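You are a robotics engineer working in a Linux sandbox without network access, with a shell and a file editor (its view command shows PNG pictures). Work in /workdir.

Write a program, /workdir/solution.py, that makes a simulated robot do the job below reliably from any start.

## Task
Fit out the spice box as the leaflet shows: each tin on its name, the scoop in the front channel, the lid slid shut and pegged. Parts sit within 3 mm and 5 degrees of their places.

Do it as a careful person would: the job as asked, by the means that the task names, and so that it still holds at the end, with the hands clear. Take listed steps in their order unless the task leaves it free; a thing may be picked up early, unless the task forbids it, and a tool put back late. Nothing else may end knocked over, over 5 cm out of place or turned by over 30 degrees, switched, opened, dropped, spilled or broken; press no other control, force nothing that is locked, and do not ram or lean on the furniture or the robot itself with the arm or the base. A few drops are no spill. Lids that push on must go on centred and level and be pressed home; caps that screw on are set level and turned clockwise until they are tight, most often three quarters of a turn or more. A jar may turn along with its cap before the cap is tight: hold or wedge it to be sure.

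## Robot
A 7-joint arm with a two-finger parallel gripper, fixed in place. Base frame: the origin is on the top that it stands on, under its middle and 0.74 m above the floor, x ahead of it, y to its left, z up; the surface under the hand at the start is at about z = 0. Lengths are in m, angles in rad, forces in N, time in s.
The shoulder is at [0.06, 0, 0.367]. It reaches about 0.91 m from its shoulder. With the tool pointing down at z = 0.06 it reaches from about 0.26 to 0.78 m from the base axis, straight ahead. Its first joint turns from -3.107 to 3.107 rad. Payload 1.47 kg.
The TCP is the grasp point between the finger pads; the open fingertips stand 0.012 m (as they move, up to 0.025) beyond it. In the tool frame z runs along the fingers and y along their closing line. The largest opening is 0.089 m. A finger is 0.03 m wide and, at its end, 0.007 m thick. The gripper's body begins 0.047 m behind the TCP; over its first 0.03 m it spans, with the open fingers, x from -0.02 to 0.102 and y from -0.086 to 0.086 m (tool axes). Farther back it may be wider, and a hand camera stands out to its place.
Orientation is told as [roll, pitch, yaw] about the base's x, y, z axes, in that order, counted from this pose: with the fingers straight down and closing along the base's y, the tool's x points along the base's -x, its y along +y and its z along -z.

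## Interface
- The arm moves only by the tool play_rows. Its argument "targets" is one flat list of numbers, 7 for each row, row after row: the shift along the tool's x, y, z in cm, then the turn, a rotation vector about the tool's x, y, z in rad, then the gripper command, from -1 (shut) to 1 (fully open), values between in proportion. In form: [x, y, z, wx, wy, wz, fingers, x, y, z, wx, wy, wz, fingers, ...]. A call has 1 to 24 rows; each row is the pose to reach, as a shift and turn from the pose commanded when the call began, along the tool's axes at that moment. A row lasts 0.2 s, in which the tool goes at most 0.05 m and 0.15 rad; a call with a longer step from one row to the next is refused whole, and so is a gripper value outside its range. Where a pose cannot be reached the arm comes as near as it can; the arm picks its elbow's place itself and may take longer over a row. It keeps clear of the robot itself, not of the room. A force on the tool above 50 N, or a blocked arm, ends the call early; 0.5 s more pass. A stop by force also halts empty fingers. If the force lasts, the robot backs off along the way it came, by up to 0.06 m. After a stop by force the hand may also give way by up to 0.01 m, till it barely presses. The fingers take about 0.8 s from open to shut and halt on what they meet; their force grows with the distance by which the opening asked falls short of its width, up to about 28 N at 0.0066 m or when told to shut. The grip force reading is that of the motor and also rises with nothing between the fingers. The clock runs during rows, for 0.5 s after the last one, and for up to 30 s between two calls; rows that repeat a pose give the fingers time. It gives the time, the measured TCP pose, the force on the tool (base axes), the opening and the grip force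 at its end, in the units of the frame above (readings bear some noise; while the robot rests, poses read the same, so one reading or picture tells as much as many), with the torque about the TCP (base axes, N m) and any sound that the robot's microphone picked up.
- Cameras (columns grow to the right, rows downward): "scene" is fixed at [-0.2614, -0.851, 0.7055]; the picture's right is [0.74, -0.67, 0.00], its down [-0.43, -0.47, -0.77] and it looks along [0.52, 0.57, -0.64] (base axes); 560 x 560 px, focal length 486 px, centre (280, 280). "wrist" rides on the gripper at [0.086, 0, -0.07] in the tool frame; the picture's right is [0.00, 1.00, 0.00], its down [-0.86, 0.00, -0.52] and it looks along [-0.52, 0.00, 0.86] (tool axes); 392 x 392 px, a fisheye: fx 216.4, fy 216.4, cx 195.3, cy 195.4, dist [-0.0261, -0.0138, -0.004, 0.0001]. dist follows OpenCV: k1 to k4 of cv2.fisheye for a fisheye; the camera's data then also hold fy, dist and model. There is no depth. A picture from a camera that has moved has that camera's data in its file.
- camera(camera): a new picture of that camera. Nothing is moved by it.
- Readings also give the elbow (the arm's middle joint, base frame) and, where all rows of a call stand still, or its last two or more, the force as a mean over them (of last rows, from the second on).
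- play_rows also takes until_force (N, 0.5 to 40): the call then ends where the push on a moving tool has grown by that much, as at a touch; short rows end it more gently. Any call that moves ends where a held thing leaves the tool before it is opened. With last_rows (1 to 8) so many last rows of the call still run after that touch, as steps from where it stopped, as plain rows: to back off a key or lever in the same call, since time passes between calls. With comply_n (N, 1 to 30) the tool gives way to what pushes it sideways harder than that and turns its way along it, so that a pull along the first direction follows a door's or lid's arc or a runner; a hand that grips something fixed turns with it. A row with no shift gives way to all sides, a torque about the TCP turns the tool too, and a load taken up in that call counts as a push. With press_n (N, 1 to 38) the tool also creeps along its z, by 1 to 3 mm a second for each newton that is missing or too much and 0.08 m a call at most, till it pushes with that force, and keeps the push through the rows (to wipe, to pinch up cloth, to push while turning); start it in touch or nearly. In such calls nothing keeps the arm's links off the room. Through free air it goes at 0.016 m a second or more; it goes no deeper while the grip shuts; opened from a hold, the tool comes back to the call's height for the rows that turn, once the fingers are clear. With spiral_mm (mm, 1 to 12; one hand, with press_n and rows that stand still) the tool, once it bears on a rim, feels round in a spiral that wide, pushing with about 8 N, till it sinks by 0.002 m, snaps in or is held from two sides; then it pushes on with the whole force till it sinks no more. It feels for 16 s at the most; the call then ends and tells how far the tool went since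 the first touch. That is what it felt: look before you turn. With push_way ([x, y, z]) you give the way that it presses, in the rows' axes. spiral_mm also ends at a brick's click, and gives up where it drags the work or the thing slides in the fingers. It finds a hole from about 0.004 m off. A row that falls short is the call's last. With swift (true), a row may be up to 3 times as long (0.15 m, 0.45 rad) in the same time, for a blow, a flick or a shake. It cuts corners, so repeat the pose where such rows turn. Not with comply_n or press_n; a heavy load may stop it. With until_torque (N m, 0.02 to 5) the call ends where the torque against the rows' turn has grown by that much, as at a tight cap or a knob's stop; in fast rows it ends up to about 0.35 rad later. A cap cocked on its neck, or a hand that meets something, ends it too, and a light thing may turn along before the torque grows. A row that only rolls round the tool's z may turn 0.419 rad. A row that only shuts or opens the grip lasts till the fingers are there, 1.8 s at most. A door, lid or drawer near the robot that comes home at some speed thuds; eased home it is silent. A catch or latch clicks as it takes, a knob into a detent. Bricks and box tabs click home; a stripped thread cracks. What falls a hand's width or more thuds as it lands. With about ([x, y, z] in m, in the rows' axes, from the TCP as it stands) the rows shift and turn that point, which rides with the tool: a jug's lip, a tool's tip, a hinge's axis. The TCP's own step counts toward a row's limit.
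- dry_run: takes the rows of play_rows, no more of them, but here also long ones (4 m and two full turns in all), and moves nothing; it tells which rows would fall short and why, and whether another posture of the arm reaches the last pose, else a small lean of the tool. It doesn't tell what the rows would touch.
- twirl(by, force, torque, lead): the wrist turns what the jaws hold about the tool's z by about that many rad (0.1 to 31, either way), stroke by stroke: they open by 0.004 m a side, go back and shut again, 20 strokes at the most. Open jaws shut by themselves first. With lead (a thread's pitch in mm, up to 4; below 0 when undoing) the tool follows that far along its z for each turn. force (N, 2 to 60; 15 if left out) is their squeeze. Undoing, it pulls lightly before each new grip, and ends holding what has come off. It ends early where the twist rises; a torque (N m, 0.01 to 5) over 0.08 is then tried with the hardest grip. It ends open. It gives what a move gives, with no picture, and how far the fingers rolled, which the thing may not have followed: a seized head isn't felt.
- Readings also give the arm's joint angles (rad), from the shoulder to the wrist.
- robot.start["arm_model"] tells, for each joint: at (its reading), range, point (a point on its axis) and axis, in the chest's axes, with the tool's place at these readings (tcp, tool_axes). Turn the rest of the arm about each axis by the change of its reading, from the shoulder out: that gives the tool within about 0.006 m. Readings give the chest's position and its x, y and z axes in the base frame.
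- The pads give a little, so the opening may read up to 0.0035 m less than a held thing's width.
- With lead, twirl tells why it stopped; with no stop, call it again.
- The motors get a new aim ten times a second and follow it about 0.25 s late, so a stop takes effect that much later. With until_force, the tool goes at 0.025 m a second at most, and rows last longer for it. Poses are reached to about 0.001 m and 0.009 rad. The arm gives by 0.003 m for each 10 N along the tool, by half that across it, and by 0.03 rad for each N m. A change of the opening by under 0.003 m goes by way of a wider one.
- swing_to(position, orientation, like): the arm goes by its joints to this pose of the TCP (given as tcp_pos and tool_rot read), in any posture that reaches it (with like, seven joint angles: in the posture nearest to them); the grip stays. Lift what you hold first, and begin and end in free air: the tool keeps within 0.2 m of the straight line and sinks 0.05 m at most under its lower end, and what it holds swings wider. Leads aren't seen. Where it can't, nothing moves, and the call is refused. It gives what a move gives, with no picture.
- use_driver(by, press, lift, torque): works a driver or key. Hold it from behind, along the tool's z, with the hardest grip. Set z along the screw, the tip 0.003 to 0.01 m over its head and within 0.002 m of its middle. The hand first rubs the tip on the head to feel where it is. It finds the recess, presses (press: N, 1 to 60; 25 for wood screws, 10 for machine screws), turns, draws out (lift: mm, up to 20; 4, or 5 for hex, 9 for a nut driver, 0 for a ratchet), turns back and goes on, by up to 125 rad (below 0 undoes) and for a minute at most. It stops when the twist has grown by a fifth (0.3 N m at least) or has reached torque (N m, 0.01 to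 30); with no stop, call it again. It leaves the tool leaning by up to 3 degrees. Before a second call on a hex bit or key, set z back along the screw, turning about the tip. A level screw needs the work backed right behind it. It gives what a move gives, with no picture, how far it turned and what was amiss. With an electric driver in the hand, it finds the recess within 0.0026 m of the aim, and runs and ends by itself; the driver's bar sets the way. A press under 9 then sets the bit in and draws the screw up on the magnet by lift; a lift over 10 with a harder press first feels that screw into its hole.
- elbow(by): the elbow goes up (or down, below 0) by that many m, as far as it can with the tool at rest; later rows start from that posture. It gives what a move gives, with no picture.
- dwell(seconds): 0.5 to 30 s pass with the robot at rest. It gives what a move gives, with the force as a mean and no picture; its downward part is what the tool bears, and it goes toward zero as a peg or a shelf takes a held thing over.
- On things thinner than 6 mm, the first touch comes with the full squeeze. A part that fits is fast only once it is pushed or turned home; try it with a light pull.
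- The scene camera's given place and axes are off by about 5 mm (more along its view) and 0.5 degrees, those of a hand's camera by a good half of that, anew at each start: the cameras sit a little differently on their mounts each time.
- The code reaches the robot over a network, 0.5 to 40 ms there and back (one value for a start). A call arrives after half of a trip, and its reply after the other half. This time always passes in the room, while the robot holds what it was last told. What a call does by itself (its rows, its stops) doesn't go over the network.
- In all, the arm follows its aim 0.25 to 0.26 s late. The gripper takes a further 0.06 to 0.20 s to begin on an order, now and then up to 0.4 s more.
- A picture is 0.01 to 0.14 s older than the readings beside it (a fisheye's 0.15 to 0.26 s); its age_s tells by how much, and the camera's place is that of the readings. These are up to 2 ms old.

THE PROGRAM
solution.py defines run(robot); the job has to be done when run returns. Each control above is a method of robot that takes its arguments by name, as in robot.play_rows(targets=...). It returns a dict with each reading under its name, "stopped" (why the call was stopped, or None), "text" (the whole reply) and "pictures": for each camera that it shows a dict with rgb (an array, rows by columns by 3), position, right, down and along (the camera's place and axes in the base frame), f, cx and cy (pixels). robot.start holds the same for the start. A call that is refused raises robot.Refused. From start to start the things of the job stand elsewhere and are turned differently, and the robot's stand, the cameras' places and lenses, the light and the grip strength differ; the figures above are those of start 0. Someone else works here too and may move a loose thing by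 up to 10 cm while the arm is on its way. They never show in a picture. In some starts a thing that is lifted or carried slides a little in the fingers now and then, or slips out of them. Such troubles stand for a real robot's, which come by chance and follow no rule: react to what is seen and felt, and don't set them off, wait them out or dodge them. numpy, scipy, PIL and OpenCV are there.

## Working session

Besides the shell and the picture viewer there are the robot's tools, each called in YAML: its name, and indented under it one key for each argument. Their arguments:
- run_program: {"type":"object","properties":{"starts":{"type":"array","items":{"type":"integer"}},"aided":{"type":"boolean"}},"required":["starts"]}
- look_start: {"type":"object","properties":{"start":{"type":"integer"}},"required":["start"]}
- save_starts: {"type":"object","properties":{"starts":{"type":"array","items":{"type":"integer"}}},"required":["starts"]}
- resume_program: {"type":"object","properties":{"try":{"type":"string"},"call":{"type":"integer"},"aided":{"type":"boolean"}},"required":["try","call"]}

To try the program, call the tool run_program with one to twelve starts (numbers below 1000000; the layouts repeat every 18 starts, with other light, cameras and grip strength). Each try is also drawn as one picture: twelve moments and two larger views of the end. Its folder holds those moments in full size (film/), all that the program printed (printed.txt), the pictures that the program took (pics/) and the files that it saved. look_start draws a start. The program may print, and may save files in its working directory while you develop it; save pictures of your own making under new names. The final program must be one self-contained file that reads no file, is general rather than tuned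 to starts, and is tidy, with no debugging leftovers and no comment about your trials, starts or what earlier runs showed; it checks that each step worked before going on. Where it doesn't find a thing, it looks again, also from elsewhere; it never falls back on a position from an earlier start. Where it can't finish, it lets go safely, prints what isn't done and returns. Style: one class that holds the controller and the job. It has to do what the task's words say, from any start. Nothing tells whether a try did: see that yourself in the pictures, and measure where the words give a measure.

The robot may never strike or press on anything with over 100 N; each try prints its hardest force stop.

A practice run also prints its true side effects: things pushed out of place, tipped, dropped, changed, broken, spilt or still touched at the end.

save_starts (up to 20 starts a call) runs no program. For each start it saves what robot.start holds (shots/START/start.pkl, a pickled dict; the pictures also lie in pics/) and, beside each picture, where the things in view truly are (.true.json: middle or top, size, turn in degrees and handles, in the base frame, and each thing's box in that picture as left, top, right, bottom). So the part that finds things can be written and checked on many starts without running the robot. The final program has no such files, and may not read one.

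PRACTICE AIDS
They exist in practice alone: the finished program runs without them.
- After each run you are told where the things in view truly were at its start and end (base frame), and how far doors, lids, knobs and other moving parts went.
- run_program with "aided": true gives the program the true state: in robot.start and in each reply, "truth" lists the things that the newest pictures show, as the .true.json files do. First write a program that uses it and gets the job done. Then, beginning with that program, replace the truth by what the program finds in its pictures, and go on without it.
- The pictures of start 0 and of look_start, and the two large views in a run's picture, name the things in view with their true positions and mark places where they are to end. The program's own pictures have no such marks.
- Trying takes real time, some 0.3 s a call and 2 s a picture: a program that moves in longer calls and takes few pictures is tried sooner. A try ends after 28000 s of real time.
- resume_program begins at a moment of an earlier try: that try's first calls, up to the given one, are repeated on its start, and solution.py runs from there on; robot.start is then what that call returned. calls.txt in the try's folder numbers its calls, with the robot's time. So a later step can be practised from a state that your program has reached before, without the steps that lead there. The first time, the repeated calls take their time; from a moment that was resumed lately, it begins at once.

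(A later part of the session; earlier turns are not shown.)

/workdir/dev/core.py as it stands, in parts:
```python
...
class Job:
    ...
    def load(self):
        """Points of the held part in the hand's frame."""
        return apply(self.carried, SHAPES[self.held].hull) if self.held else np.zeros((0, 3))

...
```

```bash
cd /workdir; cat src/arm.py; grep -n "blocks" src/*.py
```

```text
    def __init__(self, robot):
        self.robot = robot
        self.state = robot.start
        # A picture that shows too little ends a fit with one of the last three.
        self.mishaps = (Trouble, robot.Refused, ValueError, IndexError, cv2.error)
        self.opening = OPEN
        self.mount = np.eye(4)      # correction of the wrist camera's given frame
        self.box = None
        self.room = []              # (model, pose) of the leaflet and the walls, once seen
        self.fitted = []            # (model, pose in the box's frame)
        self.boards = []            # (model, pose)
        self.clips = []             # (model, pose) of the holders that dividers were taken from
        self.overview = []
        self.emptied = []           # spots that were cleared after the overview was taken
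        self.parked = []            # spots where a part was laid down or lost since
        self.blocked = []           # poses of the hand at which taking a part has failed
        self.held = None            # name of the part in the fingers
        self.grasp = None           # how it was taken
        self.gripped = None         # its pose in the hand's frame, as taken
        self.carried = None         # the same as last measured
        self.standing = None        # pose of a divider that was stood on end
        self.ceiling = 0.0          # height to keep above meanwhile
        self.last_seen = None       # where the part of this step left the fingers

    # --------------------------------------------------------------------- arm

    @property
    def hand(self):
        return frame(self.state['tcp_pos'], *self.state['tool_rot'][::-1])

    def rows(self, poses):
        back, out, turn = inv(self.hand), [], np.zeros(3)
        for T in poses:
            step = back @ T
            short = Rotation.from_matrix(step[:3, :3]).as_rotvec()
            long = short * (1 - 2 * np.pi / max(np.linalg.norm(short), 1e-6))
            turn = min(short, long, key=lambda w: np.linalg.norm(w - turn)) if short.any() else short
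            out += [*(100 * FLIP * step[:3, 3]), *(FLIP * turn), 2 * self.opening / OPEN - 1]
        return [float(v) for v in out]

    def play(self, poses, **options):
        """Run the poses as rows; False if the call was stopped."""
        self.state = self.robot.play_rows(targets=self.rows(poses), **options)
        if self.held and (self.state['width'] < 0.5 * self.grasp.width or 'left the tool' in (self.state['stopped'] or '')):
            raise Trouble(f'the {self.part_with()} slipped out of the fingers')
        return not self.state['stopped']

    def part_with(self):
        """Note that the held part is no longer in the fingers, and where that happened; returns its name."""
        name, self.held = self.held, None
        self.last_seen = apply(self.hand @ self.carried, SHAPES[name].middle) * (1, 1, 0)
        self.parked.append(self.last_seen)
        return name

    def route(self, goals, height=None, step=0.04, turn=0.12):
        """Poses along the way to each goal: round the robot's column, with the wrist turning the way it is free to.

        With a height, the hand rises to it before it goes across. Its lean changes straight
        from one direction to the other, since a lean that circles would wind the wrist up.
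        """
        def numbers(T, near):
            ahead = frame(yaw=-bearing(T[:3, 3])) @ T
            return np.r_[T[:3, 3], near + wrap(angles(righted(ahead))[0] - near), lean_of(ahead)[:2]]

        def turns(leg):
            about_z = Rotation.from_rotvec(np.outer(bearing(leg), (0, 0, 1))), Rotation.from_rotvec(np.outer(leg[:, 3], (0, 0, 1)))
            return about_z[0] * Rotation.from_rotvec(np.c_[leg[:, 4:], np.zeros(len(leg))]) * about_z[1]

        joints = self.state['joint angles']
        here, poses = numbers(self.hand, np.pi - joints[4] - joints[6]), []
        for T in goals:
            goal = numbers(T, np.pi)
            if abs(wrap(goal[3] - here[3])) < 0.1:
                goal = numbers(T, here[3])
            stops = [goal]
            if height and (np.hypot(*(goal - here)[:2]) > 0.02 or np.abs(goal - here)[3:].max() > 0.2):
                stops = [np.r_[q[:2], max(q[2], height), q[3:]] for q in (here, goal)] + stops
            for stop in stops:
                leg = np.linspace(here, stop, 61)
                if np.hypot(*(stop - here)[:2]) > 0.1:
                    least = np.minimum(np.linspace(radius(here), radius(stop), 61) + 0.1 * np.sin(np.linspace(0, np.pi, 61)), 0.25)
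                    leg[:, :2] = AXIS + (leg[:, :2] - AXIS) * np.maximum(1, least / radius(leg))[:, None]
                gaps = np.linalg.norm(np.diff(leg[:, :3], axis=0), axis=1) / step, (turns(leg[1:]) * turns(leg[:-1]).inv()).magnitude() / turn
                cost = np.r_[0, np.cumsum(np.maximum(*gaps))]
                for at in np.linspace(0, cost[-1], int(np.ceil(cost[-1] - 1e-6)) + 1)[1:]:
                    q = np.array([[np.interp(at, cost, column) for column in leg.T]])
                    poses.append(twist(np.r_[q[0, :3], turns(q).as_rotvec()[0]]))
                here = stop
        return poses or [goals[-1]]

    def go(self, goal, height=None, step=0.04, rest=0, **options):
        """Move to a pose; False if something stopped the hand on the way."""
        poses = self.route([goal], height, min(step, 0.028) if self.held else step, 0.09 if self.held else 0.12)
        poses += poses[-1:] * rest
        while poses:
            n = len(poses) if len(poses) <= 24 else 20
            if not self.play(poses[:n], **options) or np.linalg.norm((self.hand - poses[n - 1])[:3, 3]) > 0.015:
                return False
            poses = poses[n:]
        return True

    def move(self, goal, height=None, **options):
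        if not self.go(goal, height, **options):
            raise Trouble(f"the arm did not get to {np.round(goal[:3, 3], 3)}: {self.state['stopped'] or 'it fell short'}")

    def clear_height(self, goal):
        """The height at which the hand and its load pass over everything on the way to a goal, the leaflet too."""
        floor = max(self.ceiling, 0.115 if self.held == 'lid' else 0.085 if self.held else 0.1)
        points = np.vstack([hand_points(self.opening), self.load()])
        height = max(floor - (points @ T[2, :3]).min() for T in [self.hand] + self.route([goal]))
        leaflet = [thing for thing in self.room if thing[0] is not WALL]
        while height < 0.33 and any(self.collides(T, self.opening, leaflet, 0.02, self.load())
                                    for T in self.route([goal], height, 0.02) if T[2, 3] > height - 0.001):
            height += 0.025
        return height

    def unwind(self, ways, out=0.33):
        """Swing to a pose high up at one of some bearings, with the elbow up and the wrist unwound."""
        for way in map(float, ways):
            with suppress(self.robot.Refused):
                self.state = self.robot.swing_to(position=[float(v) for v in perch(way, out)], orientation=[0, 0, float(wrap(way + np.pi))],
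                                                 like=[way, -0.5, 0, 2.4, 0, 1.2, 0])
                return

    def escape(self):
        """Work the hand upward by whatever way is open, then swing the arm into an easy posture."""
        for _ in range(10):
            way, things = bearing(self.hand[:3, 3]), self.room + (self.boards + self.clips + self.known()) * (self.box is not None)
            shifts = [mm(z=60)] + [frame(apply(frame(yaw=way + turn), MM * np.array([out, 0, up])))
                                   for out, up in ((50, 40), (80, 30), (50, 0)) for turn in (0, 1, -1, 2, -2)]
            steps = (shift @ self.hand for shift in shifts if self.hand[2, 3] < 0.34)
            step = next((T for T in steps if not self.collides(T, self.opening, self.room, 0.01)
                         and not self.collides(T, self.opening, things, 0, self.load()) and self.in_reach([T])), None)
            if step is None or not self.go(step, step=0.02, **({'until_force': 6} if self.hand[2, 3] < 0.13 else {})):
                break
        ways = np.clip(bearing(self.hand[:3, 3]), -1, 1) + np.array([0, 0.3, -0.3, 0.6, -0.6])
        self.unwind([way for way in ways if not self.collides(frame(perch(way), way + np.pi), OPEN, self.room, 0.1)] + [bearing(self.box[:3, 3])])
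        self.note('unwound', np.round(self.state['joint angles'], 2))

    def straighten(self):
        """Bring a hand that leans far upright, and set the arm right if its shoulder or wrist has flipped or its elbow has sunk."""
        stuck = False
        if tilt_of(self.hand) > 0.5:
            height = max(self.clear_height(righted(self.hand)), self.hand[2, 3])
            upright = frame((0, 0, height - self.hand[2, 3])) @ righted(self.hand)
            stuck = not (self.in_reach(self.route([upright], height, 0.05, 0.3)) and self.go(upright, height))
        joints = np.abs(self.state['joint angles'])
        if stuck or joints[2] > 1.5 and not self.held or joints[4] > 2 or self.state['elbow'][2] < 0.33:
            self.escape()

    def travel(self, goal):
        """A longer move above everything, which ends with the elbow up and comes down by feel."""
        if self.box is not None and (turn_of(inv(goal) @ self.hand) > 0.2 or np.hypot(*(goal - self.hand)[:2, 3]) > 0.1):
            self.straighten()
        height = self.clear_height(goal)
        above = frame((0, 0, max(0, height - goal[2, 3]))) @ goal
        if np.hypot(*(goal - self.hand)[:2, 3]) > 0.02 or turn_of(inv(goal) @ self.hand) > 0.2 or self.hand[2, 3] > above[2, 3]:
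            self.move(above, height)
            side = np.cross([*(goal[:2, 3] - AXIS) / radius(goal[:3, 3]), 0], self.state['elbow'] - np.r_[AXIS, 0])[2]
            if abs(side) > 0.09 and radius((goal @ mm(z=250))[:3, 3]) > 0.23 and tilt_of(goal) < 0.5:
                self.state = self.robot.elbow(by=0.3)
        if np.linalg.norm((self.hand - goal)[:3, 3]) > 0.002:
            self.move(goal, step=0.015, until_force=4)

    def load(self):
        """Points of the held part in the hand's frame."""
        return apply(self.carried, SHAPES[self.held].hull) if self.held else np.zeros((0, 3))

    def settle(self, goal, within=0.4 * MM):
        """Creep up on a pose until the readings agree with it."""
        for _ in range(7):
            free = self.go(goal, step=0.015, rest=2, until_force=4)
            miss = (self.hand - goal)[:3, 3]
            if np.linalg.norm(miss) > (0.01 if free else 0.004):
                raise Trouble(f"the hand did not get to {np.round(goal[:3, 3], 3)}: {self.state['stopped']}")
            if not free or np.abs(miss[:2]).max() < within and abs(miss[2]) < 2 * within and turn_of(inv(goal) @ self.hand) < 0.009:
                break

    def touch(self, goal, force, step=0.003):
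        """Go slowly toward a pose; True if the hand met something."""
        met = not self.go(goal, step=step, until_force=force)
        self.play([self.hand] * 2)
        return met

    def fingers(self, opening):
        self.opening = opening
        self.play([self.hand])
        self.play([self.hand] * 2)

    def in_reach(self, poses):
        return len(poses) <= 24 and 'every row is in reach' in self.robot.dry_run(targets=self.rows(poses))['text']

    def reachable(self, goals, opening):
        """Whether the arm can travel to the first of some poses and go on through the others."""
        before, self.opening = self.opening, opening
        able = self.in_reach(self.route(goals[:1], self.clear_height(goals[0]), 0.15, 0.7) + goals[1:])
        self.opening = before
        return able

    def strain(self, T):
        """How awkward a pose is for the arm: 0 is easy, and from 10 on it is not worth asking for."""
        p, up, shoulder = T[:3, 3], T[:3, 2], np.r_[AXIS, 0.367]
        radial = np.r_[(p[:2] - AXIS) / radius(p), 0]
        reach = p + 0.247 * up - 0.076 * radial - shoulder
        span = np.linalg.norm(reach)
        steep = min(1.3, 0.22 - np.arcsin(reach[2] / span) + np.arccos(np.clip((span + 0.0347 / span) / 0.7024, -1, 1)))
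        # Leaning toward the forearm's own line takes the wrist through its dead centre, where it may flip.
        inward = -up @ radial
        flips = inward > np.cos(steep) - 0.04 and abs(np.cross(radial, up)[2]) < 0.6 * inward
        out = radial if flips else np.cos(steep) * radial - (0, 0, np.sin(steep))
        out = out - up * (out @ up)
        out /= np.linalg.norm(out)
        wrist = p + 0.247 * up - 0.076 * out
        return (np.interp(np.arccos(np.clip(-out @ T[:3, 0], -1, 1)) / DEG, (90, 130, 152, 160), (0, 0.3, 2, 10))
                + np.interp(np.linalg.norm(wrist - shoulder), (0.06, 0.09, 0.15, 0.61, 0.645, 0.655), (10, 1.5, 0, 0, 1, 10))
                + 4 * flips + 10 * within(wrist[None], self.room, 0.07)[0])

    @staticmethod
    def collides(T, opening, things, margin, load=np.zeros((0, 3))):
        return within(apply(T, np.vstack([hand_points(opening), load])), things, margin).any()
src/find.py:194:        off = min([(np.abs(local(T, point)[:2]) - board.blocks[0, 1, :2]).max() for board, T in self.boards] or [0])
src/geom.py:132:def shape(lines=(), circles=(), blocks=(), drums=(), inside=(), outside=(), faces=(), step=10.0, period=360):
src/geom.py:154:    hull = MM * np.vstack([(0, 0, 0), *mid, *(lattice(*zip(low, high)) for low, high in blocks),
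src/geom.py:157:                           blocks=np.array(blocks, float) * MM, drums=np.array(drums, float) * MM,
src/geom.py:163:    return shape(blocks=[((-x, -y, -300), (x, y, top))])
src/geom.py:191:    return SimpleNamespace(blocks=[(low - by, high + by) for low, high in model.blocks], drums=[drum + (by, -by, by) for drum in model.drums])
src/geom.py:203:    blocks = [((a + 0.3, -2.1, z0), (b - 0.3, 2.1, z1)) for (z0, z1), spans in zip(halves, (cuts, [(-end, end)])) for a, b in spans]
src/geom.py:205:    return shape(lines, blocks=blocks, period=180, inside=[(lattice(along, (0,), (6, 22, 40)), 'wood')],
src/geom.py:226:                 blocks=[((-54, -5.1, 1), (20, 5.1, 11)), ((20.5, -10, 0.4), (54.5, 10, 1.4)),
src/geom.py:250:                     blocks=[((-214, -96 + 0.725 * z, z), (214, 100, z + 27)) for z in range(0, 265, 27)],
src/geom.py:257:CLIPS = {name: shape(blocks=[((x - 6.5, -9, 0), (x + 6.5, 9, 13)) for x in (-at, at)]) for name, at in zip(DIVIDERS, (60, 35))}
src/geom.py:258:WALL = shape(blocks=[((-20, -2000, 0), (500, 2000, 800))])
src/geom.py:259:GROOVE = shape(blocks=[((-86.6, y, 58), (95, y, 64.5)) for y in (-71.6, 71.6)])
src/geom.py:262:ROBOT = (shape(blocks=[np.array(PLATE) / MM]), np.eye(4))
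src/geom.py:361:        for low, high in model.blocks:
src/job.py:280:        tall = near + [(slab(*model.blocks[0, 1, :2] / MM, 58), T) for model, T in self.boards]
src/see.py:39:    def hidden(eye, points, blocks, drums=()):
src/see.py:40:        """Which points lie behind the blocks or drums, as seen from the eye."""
src/see.py:43:        cuts = (np.reshape(blocks, (-1, 2, 3)) - eye)[..., None] / ray
src/see.py:63:        for T, blocks, drums in [(view.hand, np.array(hand), ()), (np.eye(4), [PLATE], ())] + [(T, s.blocks, s.drums) for s, T in others]:
src/see.py:64:            seen &= ~self.hidden(local(T, eye), local(T, points), blocks, drums)
src/see.py:71:            out |= self.hidden(local(T, eye), local(T, eye + 2 * (points - eye)), model.blocks, model.drums)
src/see.py:86:        free = ~self.hidden(eye, mid, model.blocks, model.drums)
src/see.py:92:        return points[~self.hidden(eye, eye + 2 * (points - eye), body.blocks, body.drums)]
src/see.py:234:        corners = np.array([apply(T, lattice(*block.T)) for model, T in things for block in model.blocks])
src/see.py:298:                clear = ~self.hidden(local(pose, self.eye(view)), trios, SHAPES[name].blocks) & self.in_sight(view, apply(pose, trios), self.known())
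```

```bash
cd /workdir; cat src/find.py
```

```text
    # ----------------------------------------------------------------- looking

    def look(self):
        self.state = self.robot.dwell(seconds=0.6)
        return self.develop(self.robot.camera(camera='wrist')['pictures']['wrist'], self.hand, self.state['width'])

    def look_at(self, point, yaw, height, slant=10, aside=0.0):
        """A picture of a point, taken with the hand at a height and near a yaw; close to the robot the hand leans outward."""
        def stand(turn, lean):
            pivot = frame(point, bearing(point))
            T = frame((*point[:2], height), yaw + turn * DEG) @ frame((0.086 - (height + 0.07 - point[2]) * np.tan(slant * DEG), aside, 0))
            T = pivot @ mm(pitch=lean) @ inv(pivot) @ T
            wrist = (T @ mm(z=250))[:3, 3]
            shift = (wrist[:2] - AXIS) * (np.clip(radius(wrist), 0.24, 0.68) / radius(wrist) - 1)
            T[:3, 3] = (*T[:2, 3] + shift, max(height, self.ceiling + 0.02))
            while self.collides(T, self.opening, self.room + [ROBOT], 0.02):
                T[2, 3] += 0.02
            return self.strain(T) + abs(turn) / 90 + lean / 15 + 25 * np.linalg.norm(shift) + 20 * T[2, 3], T

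        self.opening = self.opening if self.held else OPEN
        self.travel(min((stand(*way) for way in product(range(-180, 180, 20), (0, 12, 24))), key=first)[1])
        return self.look()

    def survey(self, out=0.33):
        """Pictures of the whole table from high up; the arm starts on them with its elbow up and its joints unwound."""
        self.fingers(OPEN)
        self.go(frame((0, 0, max(0, 0.36 - self.hand[2, 3]))) @ self.hand)
        ways = np.array([60, 20, -20, -60]) * DEG * np.copysign(1, self.hand[1, 3])
        self.unwind(ways, out)
        views = []
        for way in ways:
            stand = frame(perch(way, out), way + np.pi, 0.45)
            if not self.collides(stand, OPEN, self.room, 0.005):
                self.travel(stand)
                views.append(self.look())
        return views

    def ground(self, views, paints, z):
        """For a grid of places at a height: the most and the mean that the views show of some paints, 0.4 if unseen."""
        grid = np.stack(np.meshgrid(np.arange(-0.15, 0.9, 0.004), np.arange(-0.9, 0.9, 0.004), [z], indexing='ij'), -1)[:, :, 0]
        seen = np.array([self.in_sight(v, grid, self.room) for v in views])
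        shown = np.array([self.sample(sum(v.paint[p] for p in paints), self.project(v, grid)) for v in views]) * seen
        return grid, shown.max(0), (shown.sum(0) + 0.04) / (seen.sum(0) + 0.1)

    @staticmethod
    def best_rectangle(grid, votes, centre, cell):
        """The frame of the rectangle round a centre that gathers the most votes, and its spans in mm; cell is in mm too."""
        def rectangle(yaw):
            T = frame(centre, yaw * DEG)
            sums = np.histogram2d(*local(T, grid).reshape(-1, 3).T[:2], 240, [(-120 * cell * MM, 120 * cell * MM)] * 2, weights=votes.ravel())[0]
            spans = [(100, 140)] * 2
            for axis in (0, 1, 0, 1):
                total = np.cumsum(np.moveaxis(sums, axis, 0)[:, slice(*spans[1 - axis])].sum(1))
                spans[axis] = (total[:100].argmin() + 1, total[140:].argmax() + 141)
            return sums[slice(*spans[0]), slice(*spans[1])].sum(), T, cell * (np.array(spans) - 120)

        rough = max(range(0, 90, 4), key=lambda yaw: rectangle(yaw)[0])
        return max(map(rectangle, range(rough - 3, rough + 4)), key=first)[1:]

    def find_walls(self, views):
        """Fit a rectangle to the table's top, and take walls to stand on its edges but for the robot's own."""
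        grid, _, shown = self.ground(views, ('table',), 0.003)
        T, ((x0, x1), (y0, y1)) = self.best_rectangle(grid, shown - 0.4, self.box[:3, 3], 10)
        edges = [T @ mm(yaw=yaw) @ mm(far) for yaw, far in ((0, x1), (90, y1), (180, -x0), (270, -y0))]
        self.room += [(WALL, edge) for edge in edges if local(edge, np.r_[AXIS, 0])[0] < -0.3]

    def find_boards(self, views):
        """Fit a rectangle to each of the two boards that the parts lie on."""
        grid, _, shown = self.ground(views, ('board',), 0.01)
        shown[(np.abs(local(self.box, grid)[..., :2]) < (0.11, 0.095)).all(2)] = 0
        mask = cv2.morphologyEx((shown > 0.45).astype(np.uint8), cv2.MORPH_OPEN, np.ones((2, 2)))
        outlines = cv2.findContours(cv2.morphologyEx(mask, cv2.MORPH_CLOSE, np.ones((7, 7))), cv2.RETR_EXTERNAL, cv2.CHAIN_APPROX_SIMPLE)[0]
        votes = mask - self.ground(views, ('table',), 0.01)[1] - 0.1
        self.boards = []
        for contour in sorted((c for c in outlines if cv2.contourArea(c) > 500), key=cv2.contourArea)[::-1][:2]:
            col, row = cv2.minAreaRect(contour)[0]
            T, spans = self.best_rectangle(grid, votes, grid[round(row), round(col)] * (1, 1, 0), 2)
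            self.boards.append((slab(*np.ptp(spans, axis=1) / 2, 9), T @ mm(*spans.mean(1))))

    def free_table(self, views, without=None):
        """A function that tells how far points are from anything that stands on the table."""
        grid, shown, _ = self.ground(views, ('table', 'black'), 0.003)
        free = cv2.medianBlur((shown > 0.5).astype(np.uint8), 3)
        under = (np.abs(local(self.box, grid)[..., :2]) < (0.101, 0.086)).all(2)
        free[under] = without == 'box'
        room = cv2.distanceTransform(cv2.morphologyEx(free, cv2.MORPH_CLOSE, np.ones((3, 3))), cv2.DIST_L2, 5) * 0.004

        def gap(points):
            i, j = np.moveaxis(np.round((points[..., :2] - grid[0, 0, :2]) / 0.004).astype(int), -1, 0)
            return room[np.clip(i, 0, room.shape[0] - 1), np.clip(j, 0, room.shape[1] - 1)]
        return gap

    def contents(self):
        """What may hide an edge in or near the box."""
        things = [(model, self.box @ T) for model, T in self.fitted]
        return things + ([(grown(SHAPES[self.held], 0.002), self.hand @ self.carried)] if self.held else [])

    def box_alone(self, model, view, middle):
        """The box's pose as one picture shows it, whatever the error in the camera's mount."""
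        T = self.scan(model, np.eye(4), [view], middle, 0.12, 0.003, most=1)[0][1]
        ray = self.eye(view) - T[:3, 3]
        fits = [self.fit(model, frame(ray / ray[2] * rise * MM) @ T, [view], (5, 5, 5, 0.5, 0.5, 3), reaches=(4, 3, 2, 1.5)) for rise in range(-16, 17, 8)]
        return max(fits, key=lambda pose: self.support(model, pose, [view])[0])

    def calibrate(self, middle):
        """Correct the camera's mount by pictures of the empty box from all round; returns the box's pose and the pictures."""
        model = SHAPES['empty box']
        views = [self.look_at(middle, bearing(middle) + turn * DEG, z, slant)
                 for turn, z, slant in ((60, 0.2, 12), (130, 0.16, 25), (180, 0.24, 8), (230, 0.16, 12), (300, 0.2, 25))]
        poses = [self.box_alone(model, view, middle) for view in views]
        agree = [k for k, T in enumerate(poses) if np.linalg.norm((T - poses[-1])[:2, 3]) < 0.035 and turn_of(inv(T) @ poses[-1]) < 0.07]
        if len(agree) < 4:
            raise Trouble('the pictures of the box do not agree')
        views, level = [views[k] for k in agree], frame(poses[-1][:3, 3] * (1, 1, 0), angles(poses[-1])[0])
        return self.fit(model, level, views, (10, 10, 0, 0, 0, 3), reaches=(3, 3, 2, 1.5, 1.5), singly=[poses[k] for k in agree]), views

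    def find_box(self, views):
        """Find the box in a survey and measure its pose from close by; the first time, the camera is calibrated on it."""
        model = SHAPES['box' if self.fitted else 'empty box']
        for _, guess in self.scan(model, np.eye(4), views, (0.36, 0), 0.6, 0.004, self.room, most=2):
            if not self.room:
                self.room = [(SHAPES['leaflet'], T) for mark, T in
                             self.scan(SHAPES['leaflet'], np.eye(4), views, guess[:2, 3], 0.55, 0.008, most=1) if mark > 0.12]
            middle, before = guess[:3, 3] + (0, 0, 0.04), (self.box, self.mount)
            if self.box is None:
                self.box, close = self.calibrate(middle)
            else:
                self.box = self.facing(guess)
                close = [self.look_at(middle, bearing(middle) + np.pi, 0.24, 8)]
                self.track_box(close[0])
            if self.support(model, self.box, close, self.contents())[0] > 0.7:
                return
            self.box, self.mount = before
        raise Trouble('the box was not found')

    def facing(self, T):
        """A pose found for the box, turned to face the way that the box did before."""
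        return min(T, T @ mm(yaw=180), key=lambda pose: turn_of(inv(self.box) @ pose))

    def track_box(self, view):
        """Bring the box's pose up to date from a picture; False if it does not show the box near where it was."""
        model, before, fits = SHAPES['box'], self.box, []
        for reach in (0, 0.03, 0.13):
            if reach:
                self.box = before
                found = self.scan(model, np.eye(4), [view], before[:2, 3], reach, 0.0025, self.contents()[len(self.fitted):], most=1)
                self.box = self.facing(found[0][1])
            self.box = self.fit(model, self.box, [view], (3, 3, 0, 0, 0, 2), self.contents(), reaches=(4, 3, 2, 1.5))
            # Edges both along and across have to agree; those out of sight are trusted only if the box has stayed put.
            ways = [self.hits(running(model, axis), self.box, [view], self.contents()) for axis in (0, 1)]
            mark = min((sum(hits) + 2.2 * (not reach)) / (len(hits) + 3) for hits in ways) - 0.1 * bool(reach)
            fits.append((mark * (sum(map(len, ways)) >= 12), self.box))
            if fits[-1][0] > 0.7:
                break
        mark, T = max(fits, key=first)
        self.box = T if mark > 0.58 else before
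        return mark > 0.58

    def see_box(self, view):
        """Track the box, from higher up if need be; False if the hand had to move for it."""
        if self.track_box(view):
            return True
        for height in (0.22, 0.3):
            # The lid would hide the box from right above it.
            if self.held == 'lid':
                self.move(mm(z=40) @ self.hand)
            if self.track_box(self.look() if self.held == 'lid' else self.look_at(self.box[:3, 3], angles(self.hand)[0], height, 5)):
                return False
        if self.held:
            raise Trouble('the box is no longer in sight')
        self.find_box(self.survey())
        return False

    def take_stock(self, views):
        """Find the boards in a survey and take nearer pictures of each."""
        self.find_boards(views)
        self.overview, self.emptied, self.parked = views + self.view_boards(), [], []

    def view_boards(self):
        middles = sorted((T[:3, 3] for _, T in self.boards), key=lambda p: np.linalg.norm(p - self.hand[:3, 3]))
        return [self.look_at(middle, bearing(middle) + turn * DEG, 0.26, 12) for middle in middles for turn in (125, 235)]

    def known(self):
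        """All that stands in a known place and may hide a loose part."""
        return self.room + [(SHAPES['box'], self.box)] + self.contents()

    def woodwork(self):
        """The box, the mouth of its groove and the parts in it."""
        return [(SHAPES['box'], self.box), (GROOVE, self.box)] + self.contents()

    def levels(self, name, point, reach):
        """The heights in mm of the flat tops that a part may rest on within reach of a point."""
        boxed = (np.abs(local(self.box, point)[:2]) < np.array([0.095, 0.08]) + reach).all()
        off = min([(np.abs(local(T, point)[:2]) - board.blocks[0, 1, :2]).max() for board, T in self.boards] or [0])
        return (([16, 10] if name == 'scoop' else [10]) * int(boxed or off < reach + 0.06) + [0] * int(off > -reach - 0.02)
                + {'scoop': [38], 'lid': [58.1, 69], 'peg': [63.1]}.get(name, []) * int(boxed))

    def mark(self, name, T, views):
        """How well the pictures bear a part's pose out; 0 for a pose inside the table, the box or a part that is fitted already."""
        model, inner = SHAPES[name], apply(inv(self.box) @ T, SHAPES[name].middle)
        if apply(T, model.hull)[:, 2].min() < -0.003 or within(apply(T, model.spots[0][0]), self.known(), 0.0005).mean() > 0.25:
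            return 0.0
        if name == 'peg' and (np.abs(inner[:2]) < (0.093, 0.078)).all() and (inner[2] < 0.06 or np.hypot(*inner[:2]) < 0.02):
            return 0.0
        edges, paints = self.support(model, T, views, self.known())
        paints *= 1 - 0.8 * within(apply(T, model.hull), self.boards, -0.004).mean()
        if name not in DIVIDERS:
            return edges * paints
        # Two short dividers that stand in line look much like the long one.
        if name == 'long divider' and any(self.support(SHAPES['short divider'], T @ mm(x), views, self.known())[0] > edges + 0.03 for x in (-28.3, 28.3)):
            return 0.0
        # The box and the shadows on a board have much the same paint as a divider, and the box has edges that it might borrow.
        pieces = apply(T, model.mid[:, None] + model.half[:, None] * [[-1], [1]])
        borrowed = np.mean([self.foreign(view, pieces, self.woodwork()) for view in views])
        sunk = within(apply(T, model.mid), self.known(), -0.0015).mean()
        return edges ** 3 * paints ** 0.25 * np.interp(borrowed, (0.2, 0.6), (1, 0.3)) * np.interp(sunk, (0, 0.1), (1, 0.6))

    def refine(self, name, T, views):
        """The mark and the best fit near a rough pose; the part keeps its height and its lean."""
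        model, upright = SHAPES[name], tilt_of(T) < 0.6
        pivot = frame(apply(T, model.middle), angles(T)[0] if upright else 0)
        play = (3, 3, 0, 0, 0, 3 * bool(model.period or tilt_of(T) % np.pi > 0.01))
        starts = [np.eye(4)] + [mm(x, y, yaw=yaw) for x, y, yaw in product((-3, 3), (-3.5, 0, 3.5), (-1.5, 1.5)) if name in DIVIDERS]
        if name == 'lid':
            T = self.hole_last(self.fit(model, T, views, play, self.known(), pivot), views)
        fits = [self.fit(model, pivot @ start @ inv(pivot) @ T, views, play, self.known(), pivot, (4, 3, 2, 1.5)) for start in starts]
        return max(((self.mark(name, T, views), T) for T in fits), key=first)

    def spot(self, name, views, point, reach, rests):
        """The best mark and pose of a part that lies in one of some ways within reach of a point; the right way up is the likeliest."""
        cell = 0.002 if reach > 0.04 else 0.0013
        rough = [guess for rest in rests for guess in self.scan(SHAPES[name], rest, views, point, reach, cell, self.known(), most=2)]
        found = [self.refine(name, T, views) for _, T in sorted(rough, key=first, reverse=True)[:6]]
        mark, T = max(found, key=lambda fit: fit[0] * (1 - 0.18 * (name != 'peg' and tilt_of(fit[1]) > 1)))
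        self.note('spot', name, round(mark, 2), T)
        return mark, T

    def along_edges(self, name, views, point):
        """Rough poses of a divider that lies in any way near a point: each has one of its edges on an edge that the pictures show."""
        model, half, out = SHAPES[name], DIVIDERS[name][0] / 2, []
        for ends in self.free_edges(views, point, [TABLE] + self.woodwork() + self.boards):
            way, seen = unit(ends[1] - ends[0]), np.linalg.norm(ends[1] - ends[0]) / 2 / MM
            line = frame(ends.mean(0), np.arctan2(way[1], way[0]), -np.arcsin(way[2]))
            for spare, edge in [(half - seen, mm(z=-44))] + [(22 - seen, mm(pitch=90) @ mm(half, 0, -22))] * int(seen < 25):
                rolls = np.array([line @ mm(roll=roll) @ mm(y=y) @ edge for roll in range(0, 360, 12) for y in (-2.4, 2.4)])
                slides = np.array([mm(*way * x) for x in np.linspace(-1, 1, int(max(spare, 0) / 2) + 1) * max(spare, 0)])
                poses = (slides[:, None] @ rolls).reshape(-1, 4, 4)
                turns = poses[:, :3, :3].transpose(0, 2, 1)
                points = model.mid[::2] @ turns + poses[:, None, :3, 3]
                marks = self.edginess(views, points, unit(model.half[::2]) @ turns).mean((0, 2)) * (points[..., 2].min(1) > -0.004)
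                out.append(poses[marks.argmax()])
        return out

    def inspect(self, name, views, point):
        """The mark and the pose of a part that may lie or lean in any way near a point; the first picture is from above."""
        model, kind, eye = SHAPES[name], KINDS[name], self.eye(views[0])
        loose = np.array([1, 1, 1, kind != 'scoop', 1, 1])

        def fitted(T, play, reaches):
            T = self.fit(model, T, views, play * loose, self.known(), frame(apply(T, model.middle), angles(T)[0]), reaches)
            return self.mark(name, T, views), T

        resting = self.spot(name, views, point, 0.045, [laid(name, *way, z) for way in RESTS[kind] for z in self.levels(name, point, 0.03)])
        if kind == 'tin':
            # A tin may be wedged in an empty cell; it looks much like one that is wedged there knob down.
            empty = [cell for cell in CELLS[list(TINS).index(name):] if np.abs(local(self.box, point)[:2] / MM - cell).max() < 50]
            rough = sorted((self.box @ T for cell in empty for T in wedged(name, cell)), key=lambda T: -self.support(model, T, views, self.known())[0])
            resting = max([resting] + [fitted(T, (2, 2, 1, 5, 5, 5), (4, 3, 2, 1.5)) for T in rough[:24]],
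                          key=lambda fit: fit[0] * (1 - 0.2 * (tilt_of(fit[1]) > 1.8)))
        boxed = (np.abs(local(self.box, point)[:2]) < (0.14, 0.125)).all()
        # The pictures tell little about the lean of a small, shiny part, and outside the box it seldom has one.
        slight = name in ('scoop', 'peg') and not boxed
        if resting[0] > ({'scoop': 0.5, 'peg': 0.36}[name] if slight else 0.65):
            return resting
        fits = [resting]
        if kind == 'divider':
            fits += [fitted(T, (3, 3, 3, 6, 6, 3), (4, 3, 2, 1.5)) for T in self.along_edges(name, views, point)]
        ways = RESTS[kind] + LEANS[kind] if kind != 'divider' or max(map(first, fits)) < 0.4 else []
        guesses = [guess for way in ways for z in [7] + [35, 62] * int(boxed)
                   for guess in self.scan(model, laid(name, *way, z), views[:1], point, 0.045, (1.3 if name == 'peg' else 2.4) * MM, self.known(), most=1)]
        for _, T in sorted(guesses, key=first, reverse=True)[:12]:
            ray = eye - apply(T, model.middle)
            fits += [fitted(frame(ray / ray[2] * rise * MM) @ T, (5, 5, 5, 10, 10, 5), (7, 5, 3, 2)) for rise in (-14, -7, 0, 7, 14, 24)]
        for size in (12, 6, 3):
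            best = max(fits, key=first)[1]
            middle = frame(apply(best, model.middle), angles(best)[0])
            starts = [middle @ twist(sign * size * np.repeat([0.5 * MM, DEG], 3) * np.eye(6)[k]) @ inv(middle) @ best
                      for k in np.flatnonzero(loose) for sign in (-1, 1)]
            starts += [best @ mm(z=2 * model.middle[2] / MM, roll=180)] * (kind in ('divider', 'scoop'))
            fits += [fitted(T, (3, 3, 3, 6, 6, 3), (4, 3, 2, 1.5)) for T in starts]
        mark, best = max(fits, key=first)
        if not model.period:
            best = frame(best[:3, 3], np.arctan2(best[1, 2], best[0, 2]), tilt_of(best))
        trust = 0.7 if slight else 0.8 if kind == 'tin' and tilt_of(best) > 1.8 else 0.9
        mark, best = max(resting, (mark * trust, self.hole_last(best, views) if name == 'lid' else best), key=first)
        self.note('inspect', name, round(mark, 2), best)
        return mark, best

    def guesses(self, name, views, centres, reach, most, fallen):
        """Rough poses of a part in wide pictures, the likeliest first, each in a place of its own."""
        model, ways, out = SHAPES[name], RESTS[KINDS[name]], []
        ways, others = (ways, self.known()) if fallen else (ways[:1 + (name == 'peg')], self.room + [(SOLID_BOX, self.box)])
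        seen = [apply(pose, model.middle) for other, pose in self.contents() if other is model] + self.emptied * (not fallen)
        seen += [self.box[:3, 3]] * (name == 'peg')
        found = [guess for centre in centres for way in ways for z in {10} | {58.1, 63.1} & set(self.levels(name, centre, reach) * fallen)
                 for guess in self.scan(model, laid(name, *way, z), views, centre, reach, 0.003 if reach < 0.5 else 0.004, others, 5 + len(seen))]
        for _, T in sorted(found, key=first, reverse=True):
            middle = apply(T, model.middle)
            walled = within(apply(T, model.spots[0][0]), [(SHAPES['box'] if fallen else SOLID_BOX, self.box)], 0.008).mean() > 0.8
            if len(out) < most and all(np.linalg.norm((middle - p)[:2]) > 0.025 for p in seen) and not (walled and name in DIVIDERS):
                self.note('guess', name, round(_, 2), T)
                seen.append(middle)
                out.append(T)
        return out

    def glance(self, name, guess):
        """The mark, the pose and a picture of a part that stands near a guess the way that it was laid out."""
        model, ways = SHAPES[name], RESTS[KINDS[name]][:1 + (name == 'peg')]
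        point, yaw = apply(guess, model.middle), angles(guess if model.period else self.box)[0]
        yaw = min(yaw, yaw + np.pi, key=lambda a: self.strain(frame(point, a)))
        views = [self.look_at(point, yaw, 0.19 if name == 'lid' else 0.15, 10, {'divider': 0.04, 'scoop': 0.05}.get(KINDS[name], 0))]
        for reach in (0.025, 0.13):
            mark, T = self.spot(name, views, point, reach, [laid(name, *way, z) for way in ways for z in self.levels(name, point, 0)])
            if mark > 0.45:
                break
        return mark, T if mark > 0.25 else guess, views

    def study(self, name, point):
        """The mark, the pose and three pictures of a part that lies in any way near a point."""
        rise = 0.04 * (name == 'lid') + max(0, point[2] - 0.04)
        views = [self.look_at(point, bearing(point) + turn * DEG, z + rise, slant) for turn, z, slant in ((180, 0.17, 3), (130, 0.14, 27), (230, 0.14, 27))]
        mark, T = self.inspect(name, views, point)
        return mark, self.notches_right(name, T, views) if name in DIVIDERS else T, views

    def leads(self, name):
        """Lists of points near which a part may lie in any way: where it was last, then all over the table."""
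        middle = SHAPES[name].middle
        if self.last_seen is not None:
            point, self.last_seen = self.last_seen, None
            wide = self.look_at(point, angles(self.hand)[0], 0.24, 5)
            self.track_box(wide)
            points = [apply(T, middle) for T in self.guesses(name, [wide], [point], 0.17, 2, True)]
            yield points + [point] if points and np.linalg.norm((points[0] - point)[:2]) < 0.04 else [point] + points
        for out in (0.33, 0.4):
            views = self.survey(out)
            self.find_box(views)
            self.take_stock(views)
            yield [apply(T, middle) for T in self.guesses(name, self.overview, [np.array([0.25, 0, 0])], 0.66, 4, True)]

    def find(self, name):
        """A loose part's pose and the close pictures that show it."""
        model, doubtful = SHAPES[name], []
        if self.standing is not None:
            point = apply(self.standing, model.middle)
            views = [self.look_at(point, bearing(point) + turn * DEG, 0.17, 25) for turn in (130, 230)]
            self.track_box(views[1])
            T = self.fit(model, self.standing, views, (2, 2, 1, 2, 2, 2), self.known(), frame(point), (5, 3, 2, 1.5))
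            self.note('standing', self.support(model, T, views, self.known()), T)
            if self.support(model, T, views, self.known())[0] > 0.55:
                return T, views
            self.standing = None
        if self.last_seen is None:
            # The tins' knobs look much like the peg, so it is sought in new pictures.
            for guess in self.guesses(name, self.view_boards() if name == 'peg' else self.overview, [T[:3, 3] for _, T in self.boards], 0.3, 2, False):
                mark, T, views = self.glance(name, guess)
                if mark > 0.45:
                    return T, views
                doubtful.append(apply(T, model.middle))
        for points in chain([doubtful], self.leads(name)):
            found = [(0,)]
            for point in points:
                found.append(self.study(name, point))
                if found[-1][0] > 0.5:
                    break
            if max(map(first, found)) > 0.36:
                return max(found, key=first)[1:]
        raise Trouble(f'the {name} was not found')
```

```bash
cd /workdir; ls runs/067_start127 runs/067_start127/pics | head -20; ls runs/067_start127/pics | wc -l; tail -60 runs/067_start127/calls.txt | cut -c1-250; sed -n 186,194p src/geom.py
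```

```text
runs/067_start127:
calls.txt
film
film.png
pics
printed.txt
solution.py

runs/067_start127/pics:
000_scene.json
000_scene.png
000_wrist.json
000_wrist.png
008_wrist.json
008_wrist.png
013_wrist.json
013_wrist.png
018_wrist.json
018_wrist.png
023_wrist.json
56
190 325.0 s dry_run
191 325.1 s dry_run
192 325.1 s dry_run
193 328.6 s play_rows
194 333.3 s play_rows
195 337.6 s play_rows
196 338.3 s play_rows
197 342.8 s play_rows
198 347.4 s play_rows
199 351.2 s play_rows
200 352.2 s play_rows
201 353.9 s dry_run
202 353.9 s dry_run
203 354.0 s dry_run
204 354.0 s dry_run
205 354.1 s dry_run
206 354.2 s dry_run
207 354.2 s dry_run
208 354.2 s dry_run
209 354.3 s dry_run
210 357.9 s play_rows
211 362.8 s play_rows
212 365.9 s play_rows
213 370.5 s play_rows
214 371.9 s play_rows
215 372.8 s play_rows
216 374.5 s play_rows
217 375.9 s dry_run
218 376.0 s dry_run
219 376.1 s dry_run
220 376.1 s dry_run
221 376.2 s dry_run
222 376.2 s dry_run
223 376.3 s dry_run
224 376.3 s dry_run
225 377.1 s play_rows
226 377.1 s dry_run
227 378.2 s play_rows
228 378.2 s dry_run
229 379.6 s play_rows
230 379.7 s dry_run
231 380.8 s play_rows
232 380.8 s dry_run
233 382.3 s play_rows
234 384.1 s dry_run
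235 384.1 s dry_run
236 384.1 s dry_run
237 384.2 s dry_run
238 384.3 s dry_run
239 384.3 s dry_run
240 384.4 s dry_run
241 384.5 s dry_run
242 387.6 s dry_run
243 390.1 s play_rows
244 394.8 s play_rows
245 397.4 s play_rows
246 399.1 s elbow
247 401.7 s play_rows
248 402.8 s dwell
249 402.8 s camera
    return SimpleNamespace(**{**vars(model), 'mid': model.mid[keep], 'half': model.half[keep], 'normals': model.normals[keep]})


def grown(model, by):
    """A model's body with a margin all round."""
    return SimpleNamespace(blocks=[(low - by, high + by) for low, high in model.blocks], drums=[drum + (by, -by, by) for drum in model.drums])


def divider_shape(length, notches, mouth):
```

```bash
cd /workdir; ls runs/067_start132/pics | grep png | tail -50 | tr '\n' ' '; wc -l runs/067_start132/calls.txt;  tail -30 runs/067_start132/calls.txt | cut -c1-250; cat dev/p.py; ls runs/*.png runs/067* -d
```

```text
454_wrist.png 459_wrist.png 465_wrist.png 491_wrist.png 514_wrist.png 518_wrist.png 524_wrist.png 544_wrist.png 548_wrist.png 552_wrist.png 556_wrist.png 559_wrist.png 564_wrist.png 582_wrist.png 608_wrist.png 636_wrist.png 640_wrist.png 646_wrist.png 661_wrist.png 678_wrist.png 683_wrist.png 688_wrist.png 706_wrist.png 718_wrist.png 723_wrist.png 728_wrist.png 746_wrist.png 759_wrist.png 763_wrist.png 769_wrist.png 784_wrist.png 795_wrist.png 799_wrist.png 803_wrist.png 806_wrist.png 809_wrist.png 844_wrist.png 847_wrist.png 850_wrist.png 853_wrist.png 859_wrist.png 879_wrist.png 900_wrist.png 926_wrist.png 931_wrist.png 937_wrist.png 951_wrist.png 977_wrist.png 993_wrist.png 997_wrist.png 1903 runs/067_start132/calls.txt
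1874 2637.7 s dwell
1875 2637.7 s camera
1876 2640.4 s play_rows
1877 2641.1 s play_rows
1878 2642.2 s dwell
1879 2642.2 s camera
1880 2643.7 s dry_run
1881 2646.3 s play_rows
1882 2648.2 s play_rows
1883 2649.3 s dwell
1884 2649.3 s camera
1885 2650.2 s play_rows
1886 2651.8 s dry_run
1887 2651.8 s dry_run
1888 2657.4 s play_rows
1889 2659.1 s play_rows
1890 2663.6 s play_rows
1891 2666.9 s play_rows
1892 2667.8 s play_rows
1893 2669.2 s play_rows
1894 2670.2 s play_rows
1895 2671.3 s play_rows
1896 2672.0 s play_rows
1897 2672.1 s dry_run
1898 2674.3 s play_rows
1899 2675.9 s play_rows
1900 2676.6 s play_rows
1901 2677.7 s dwell
1902 2677.7 s camera
1903 2678.8 s play_rows
exec(open('/workdir/dev/lg.py').read())
# usage: p.py run i,j,k [k] [gamma] [cols]
J,L=loadrun(sys.argv[1]); k=float(sys.argv[3]) if len(sys.argv)>3 else 1.3; g=float(sys.argv[4]) if len(sys.argv)>4 else .7
ims=[]
for i in map(int,sys.argv[2].split(',')):
    v=view(J,L,i); im=gam(cv2.resize(v.rgb[:,:,::-1],None,fx=k,fy=k,interpolation=cv2.INTER_CUBIC).clip(0,255),g).copy(); cv2.putText(im,str(i),(8,22),0,.7,(0,0,255),2); ims.append(im)
cv2.imwrite('v/a.png',grid(ims,int(sys.argv[5]) if len(sys.argv)>5 else 3))
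runs/067_start127
runs/067_start128
runs/067_start129
runs/067_start130
runs/067_start131
runs/067_start132
runs/067_start133
runs/067_start134
runs/067_start135
runs/067_start136ls: cannot access 'runs/*.png': No such file or directory
```

```bash
cd /workdir; cat > dev/q.py <<'E'
import sys,glob,cv2,numpy as np,json
# usage: q.py folder first last [scale] [cols]
fs=sorted(glob.glob(f'runs/{sys.argv[1]}/pics/*_wrist.png'),key=lambda f:int(f.split('/')[-1].split('_')[0]))
fs=fs[int(sys.argv[2]):(int(sys.argv[3]) or None)]
k=float(sys.argv[4]) if len(sys.argv)>4 else 1; c=int(sys.argv[5]) if len(sys.argv)>5 else 4
ims=[]
for f in fs:
    im=cv2.resize(cv2.imread(f),None,fx=k,fy=k,interpolation=cv2.INTER_CUBIC); im=(255*(im/255.)**.75).astype(np.uint8)
    n=f.split('/')[-1].split('_')[0]; cv2.putText(im,n,(8,22),0,.7,(0,0,255),2); ims.append(im)
    j=json.load(open(f[:-3]+'json')); print(n,np.round(j['position'],3),np.round(j['along'],2))
while len(ims)%c: ims.append(ims[0]*0)
cv2.imwrite('v/a.png',np.vstack([np.hstack(ims[i:i+c]) for i in range(0,len(ims),c)]))
E
rm -f v/a.png; python dev/q.py 067_start132 -36 0 0.75 6
```

```text
1732 [0.396 0.042 0.29 ] [ 0.18  0.49 -0.86]
1736 [ 0.269 -0.094  0.116] [ 0.62  0.75 -0.24]
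1741 [0.397 0.042 0.289] [ 0.18  0.49 -0.85]
1745 [ 0.271 -0.094  0.116] [ 0.62  0.75 -0.23]
1750 [0.396 0.043 0.29 ] [ 0.17  0.49 -0.86]
1754 [ 0.27  -0.094  0.115] [ 0.62  0.75 -0.23]
1760 [0.395 0.043 0.291] [ 0.18  0.48 -0.86]
1778 [0.429 0.076 0.29 ] [-0.49 -0.18 -0.85]
1789 [0.426 0.288 0.311] [-0.48 -0.17 -0.86]
1793 [0.404 0.284 0.24 ] [-0.4  -0.33 -0.86]
1797 [0.486 0.261 0.21 ] [-0.51  0.09 -0.86]
1801 [0.396 0.37  0.212] [-0.01 -0.52 -0.86]
1807 [0.355 0.26  0.183] [ 0.22  0.1  -0.97]
1828 [ 0.27  -0.095  0.118] [ 0.62  0.74 -0.24]
1833 [0.395 0.043 0.291] [ 0.17  0.49 -0.86]
1837 [ 0.268 -0.094  0.118] [ 0.62  0.75 -0.24]
1842 [0.397 0.044 0.291] [ 0.18  0.49 -0.86]
1846 [ 0.269 -0.094  0.117] [ 0.62  0.75 -0.24]
1851 [0.395 0.044 0.289] [ 0.18  0.49 -0.86]
1855 [ 0.27  -0.095  0.116] [ 0.62  0.75 -0.24]
1860 [0.398 0.043 0.29 ] [ 0.17  0.49 -0.85]
1877 [0.416 0.045 0.29 ] [-0.26  0.45 -0.86]
1887 [0.433 0.337 0.311] [-0.26  0.45 -0.86]
1890 [0.428 0.367 0.28 ] [-0.37 -0.36 -0.86]
1894 [0.507 0.353 0.251] [-0.51  0.04 -0.86]
1897 [0.412 0.446 0.252] [ 0.04 -0.51 -0.86]
1903 [0.396 0.402 0.182] [ 0.12 -0.2  -0.97]
1924 [ 0.271 -0.094  0.117] [ 0.62  0.75 -0.24]
1930 [0.397 0.043 0.289] [ 0.18  0.49 -0.86]
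1934 [ 0.27  -0.094  0.117] [ 0.63  0.74 -0.24]
1940 [0.396 0.044 0.29 ] [ 0.18  0.49 -0.85]
1943 [ 0.272 -0.094  0.119] [ 0.62  0.75 -0.24]
1948 [0.396 0.044 0.289] [ 0.18  0.49 -0.86]
1952 [ 0.271 -0.093  0.116] [ 0.62  0.75 -0.23]
1957 [0.396 0.042 0.291] [ 0.18  0.49 -0.85]
1975 [0.429 0.077 0.29 ] [-0.48 -0.18 -0.86]
```

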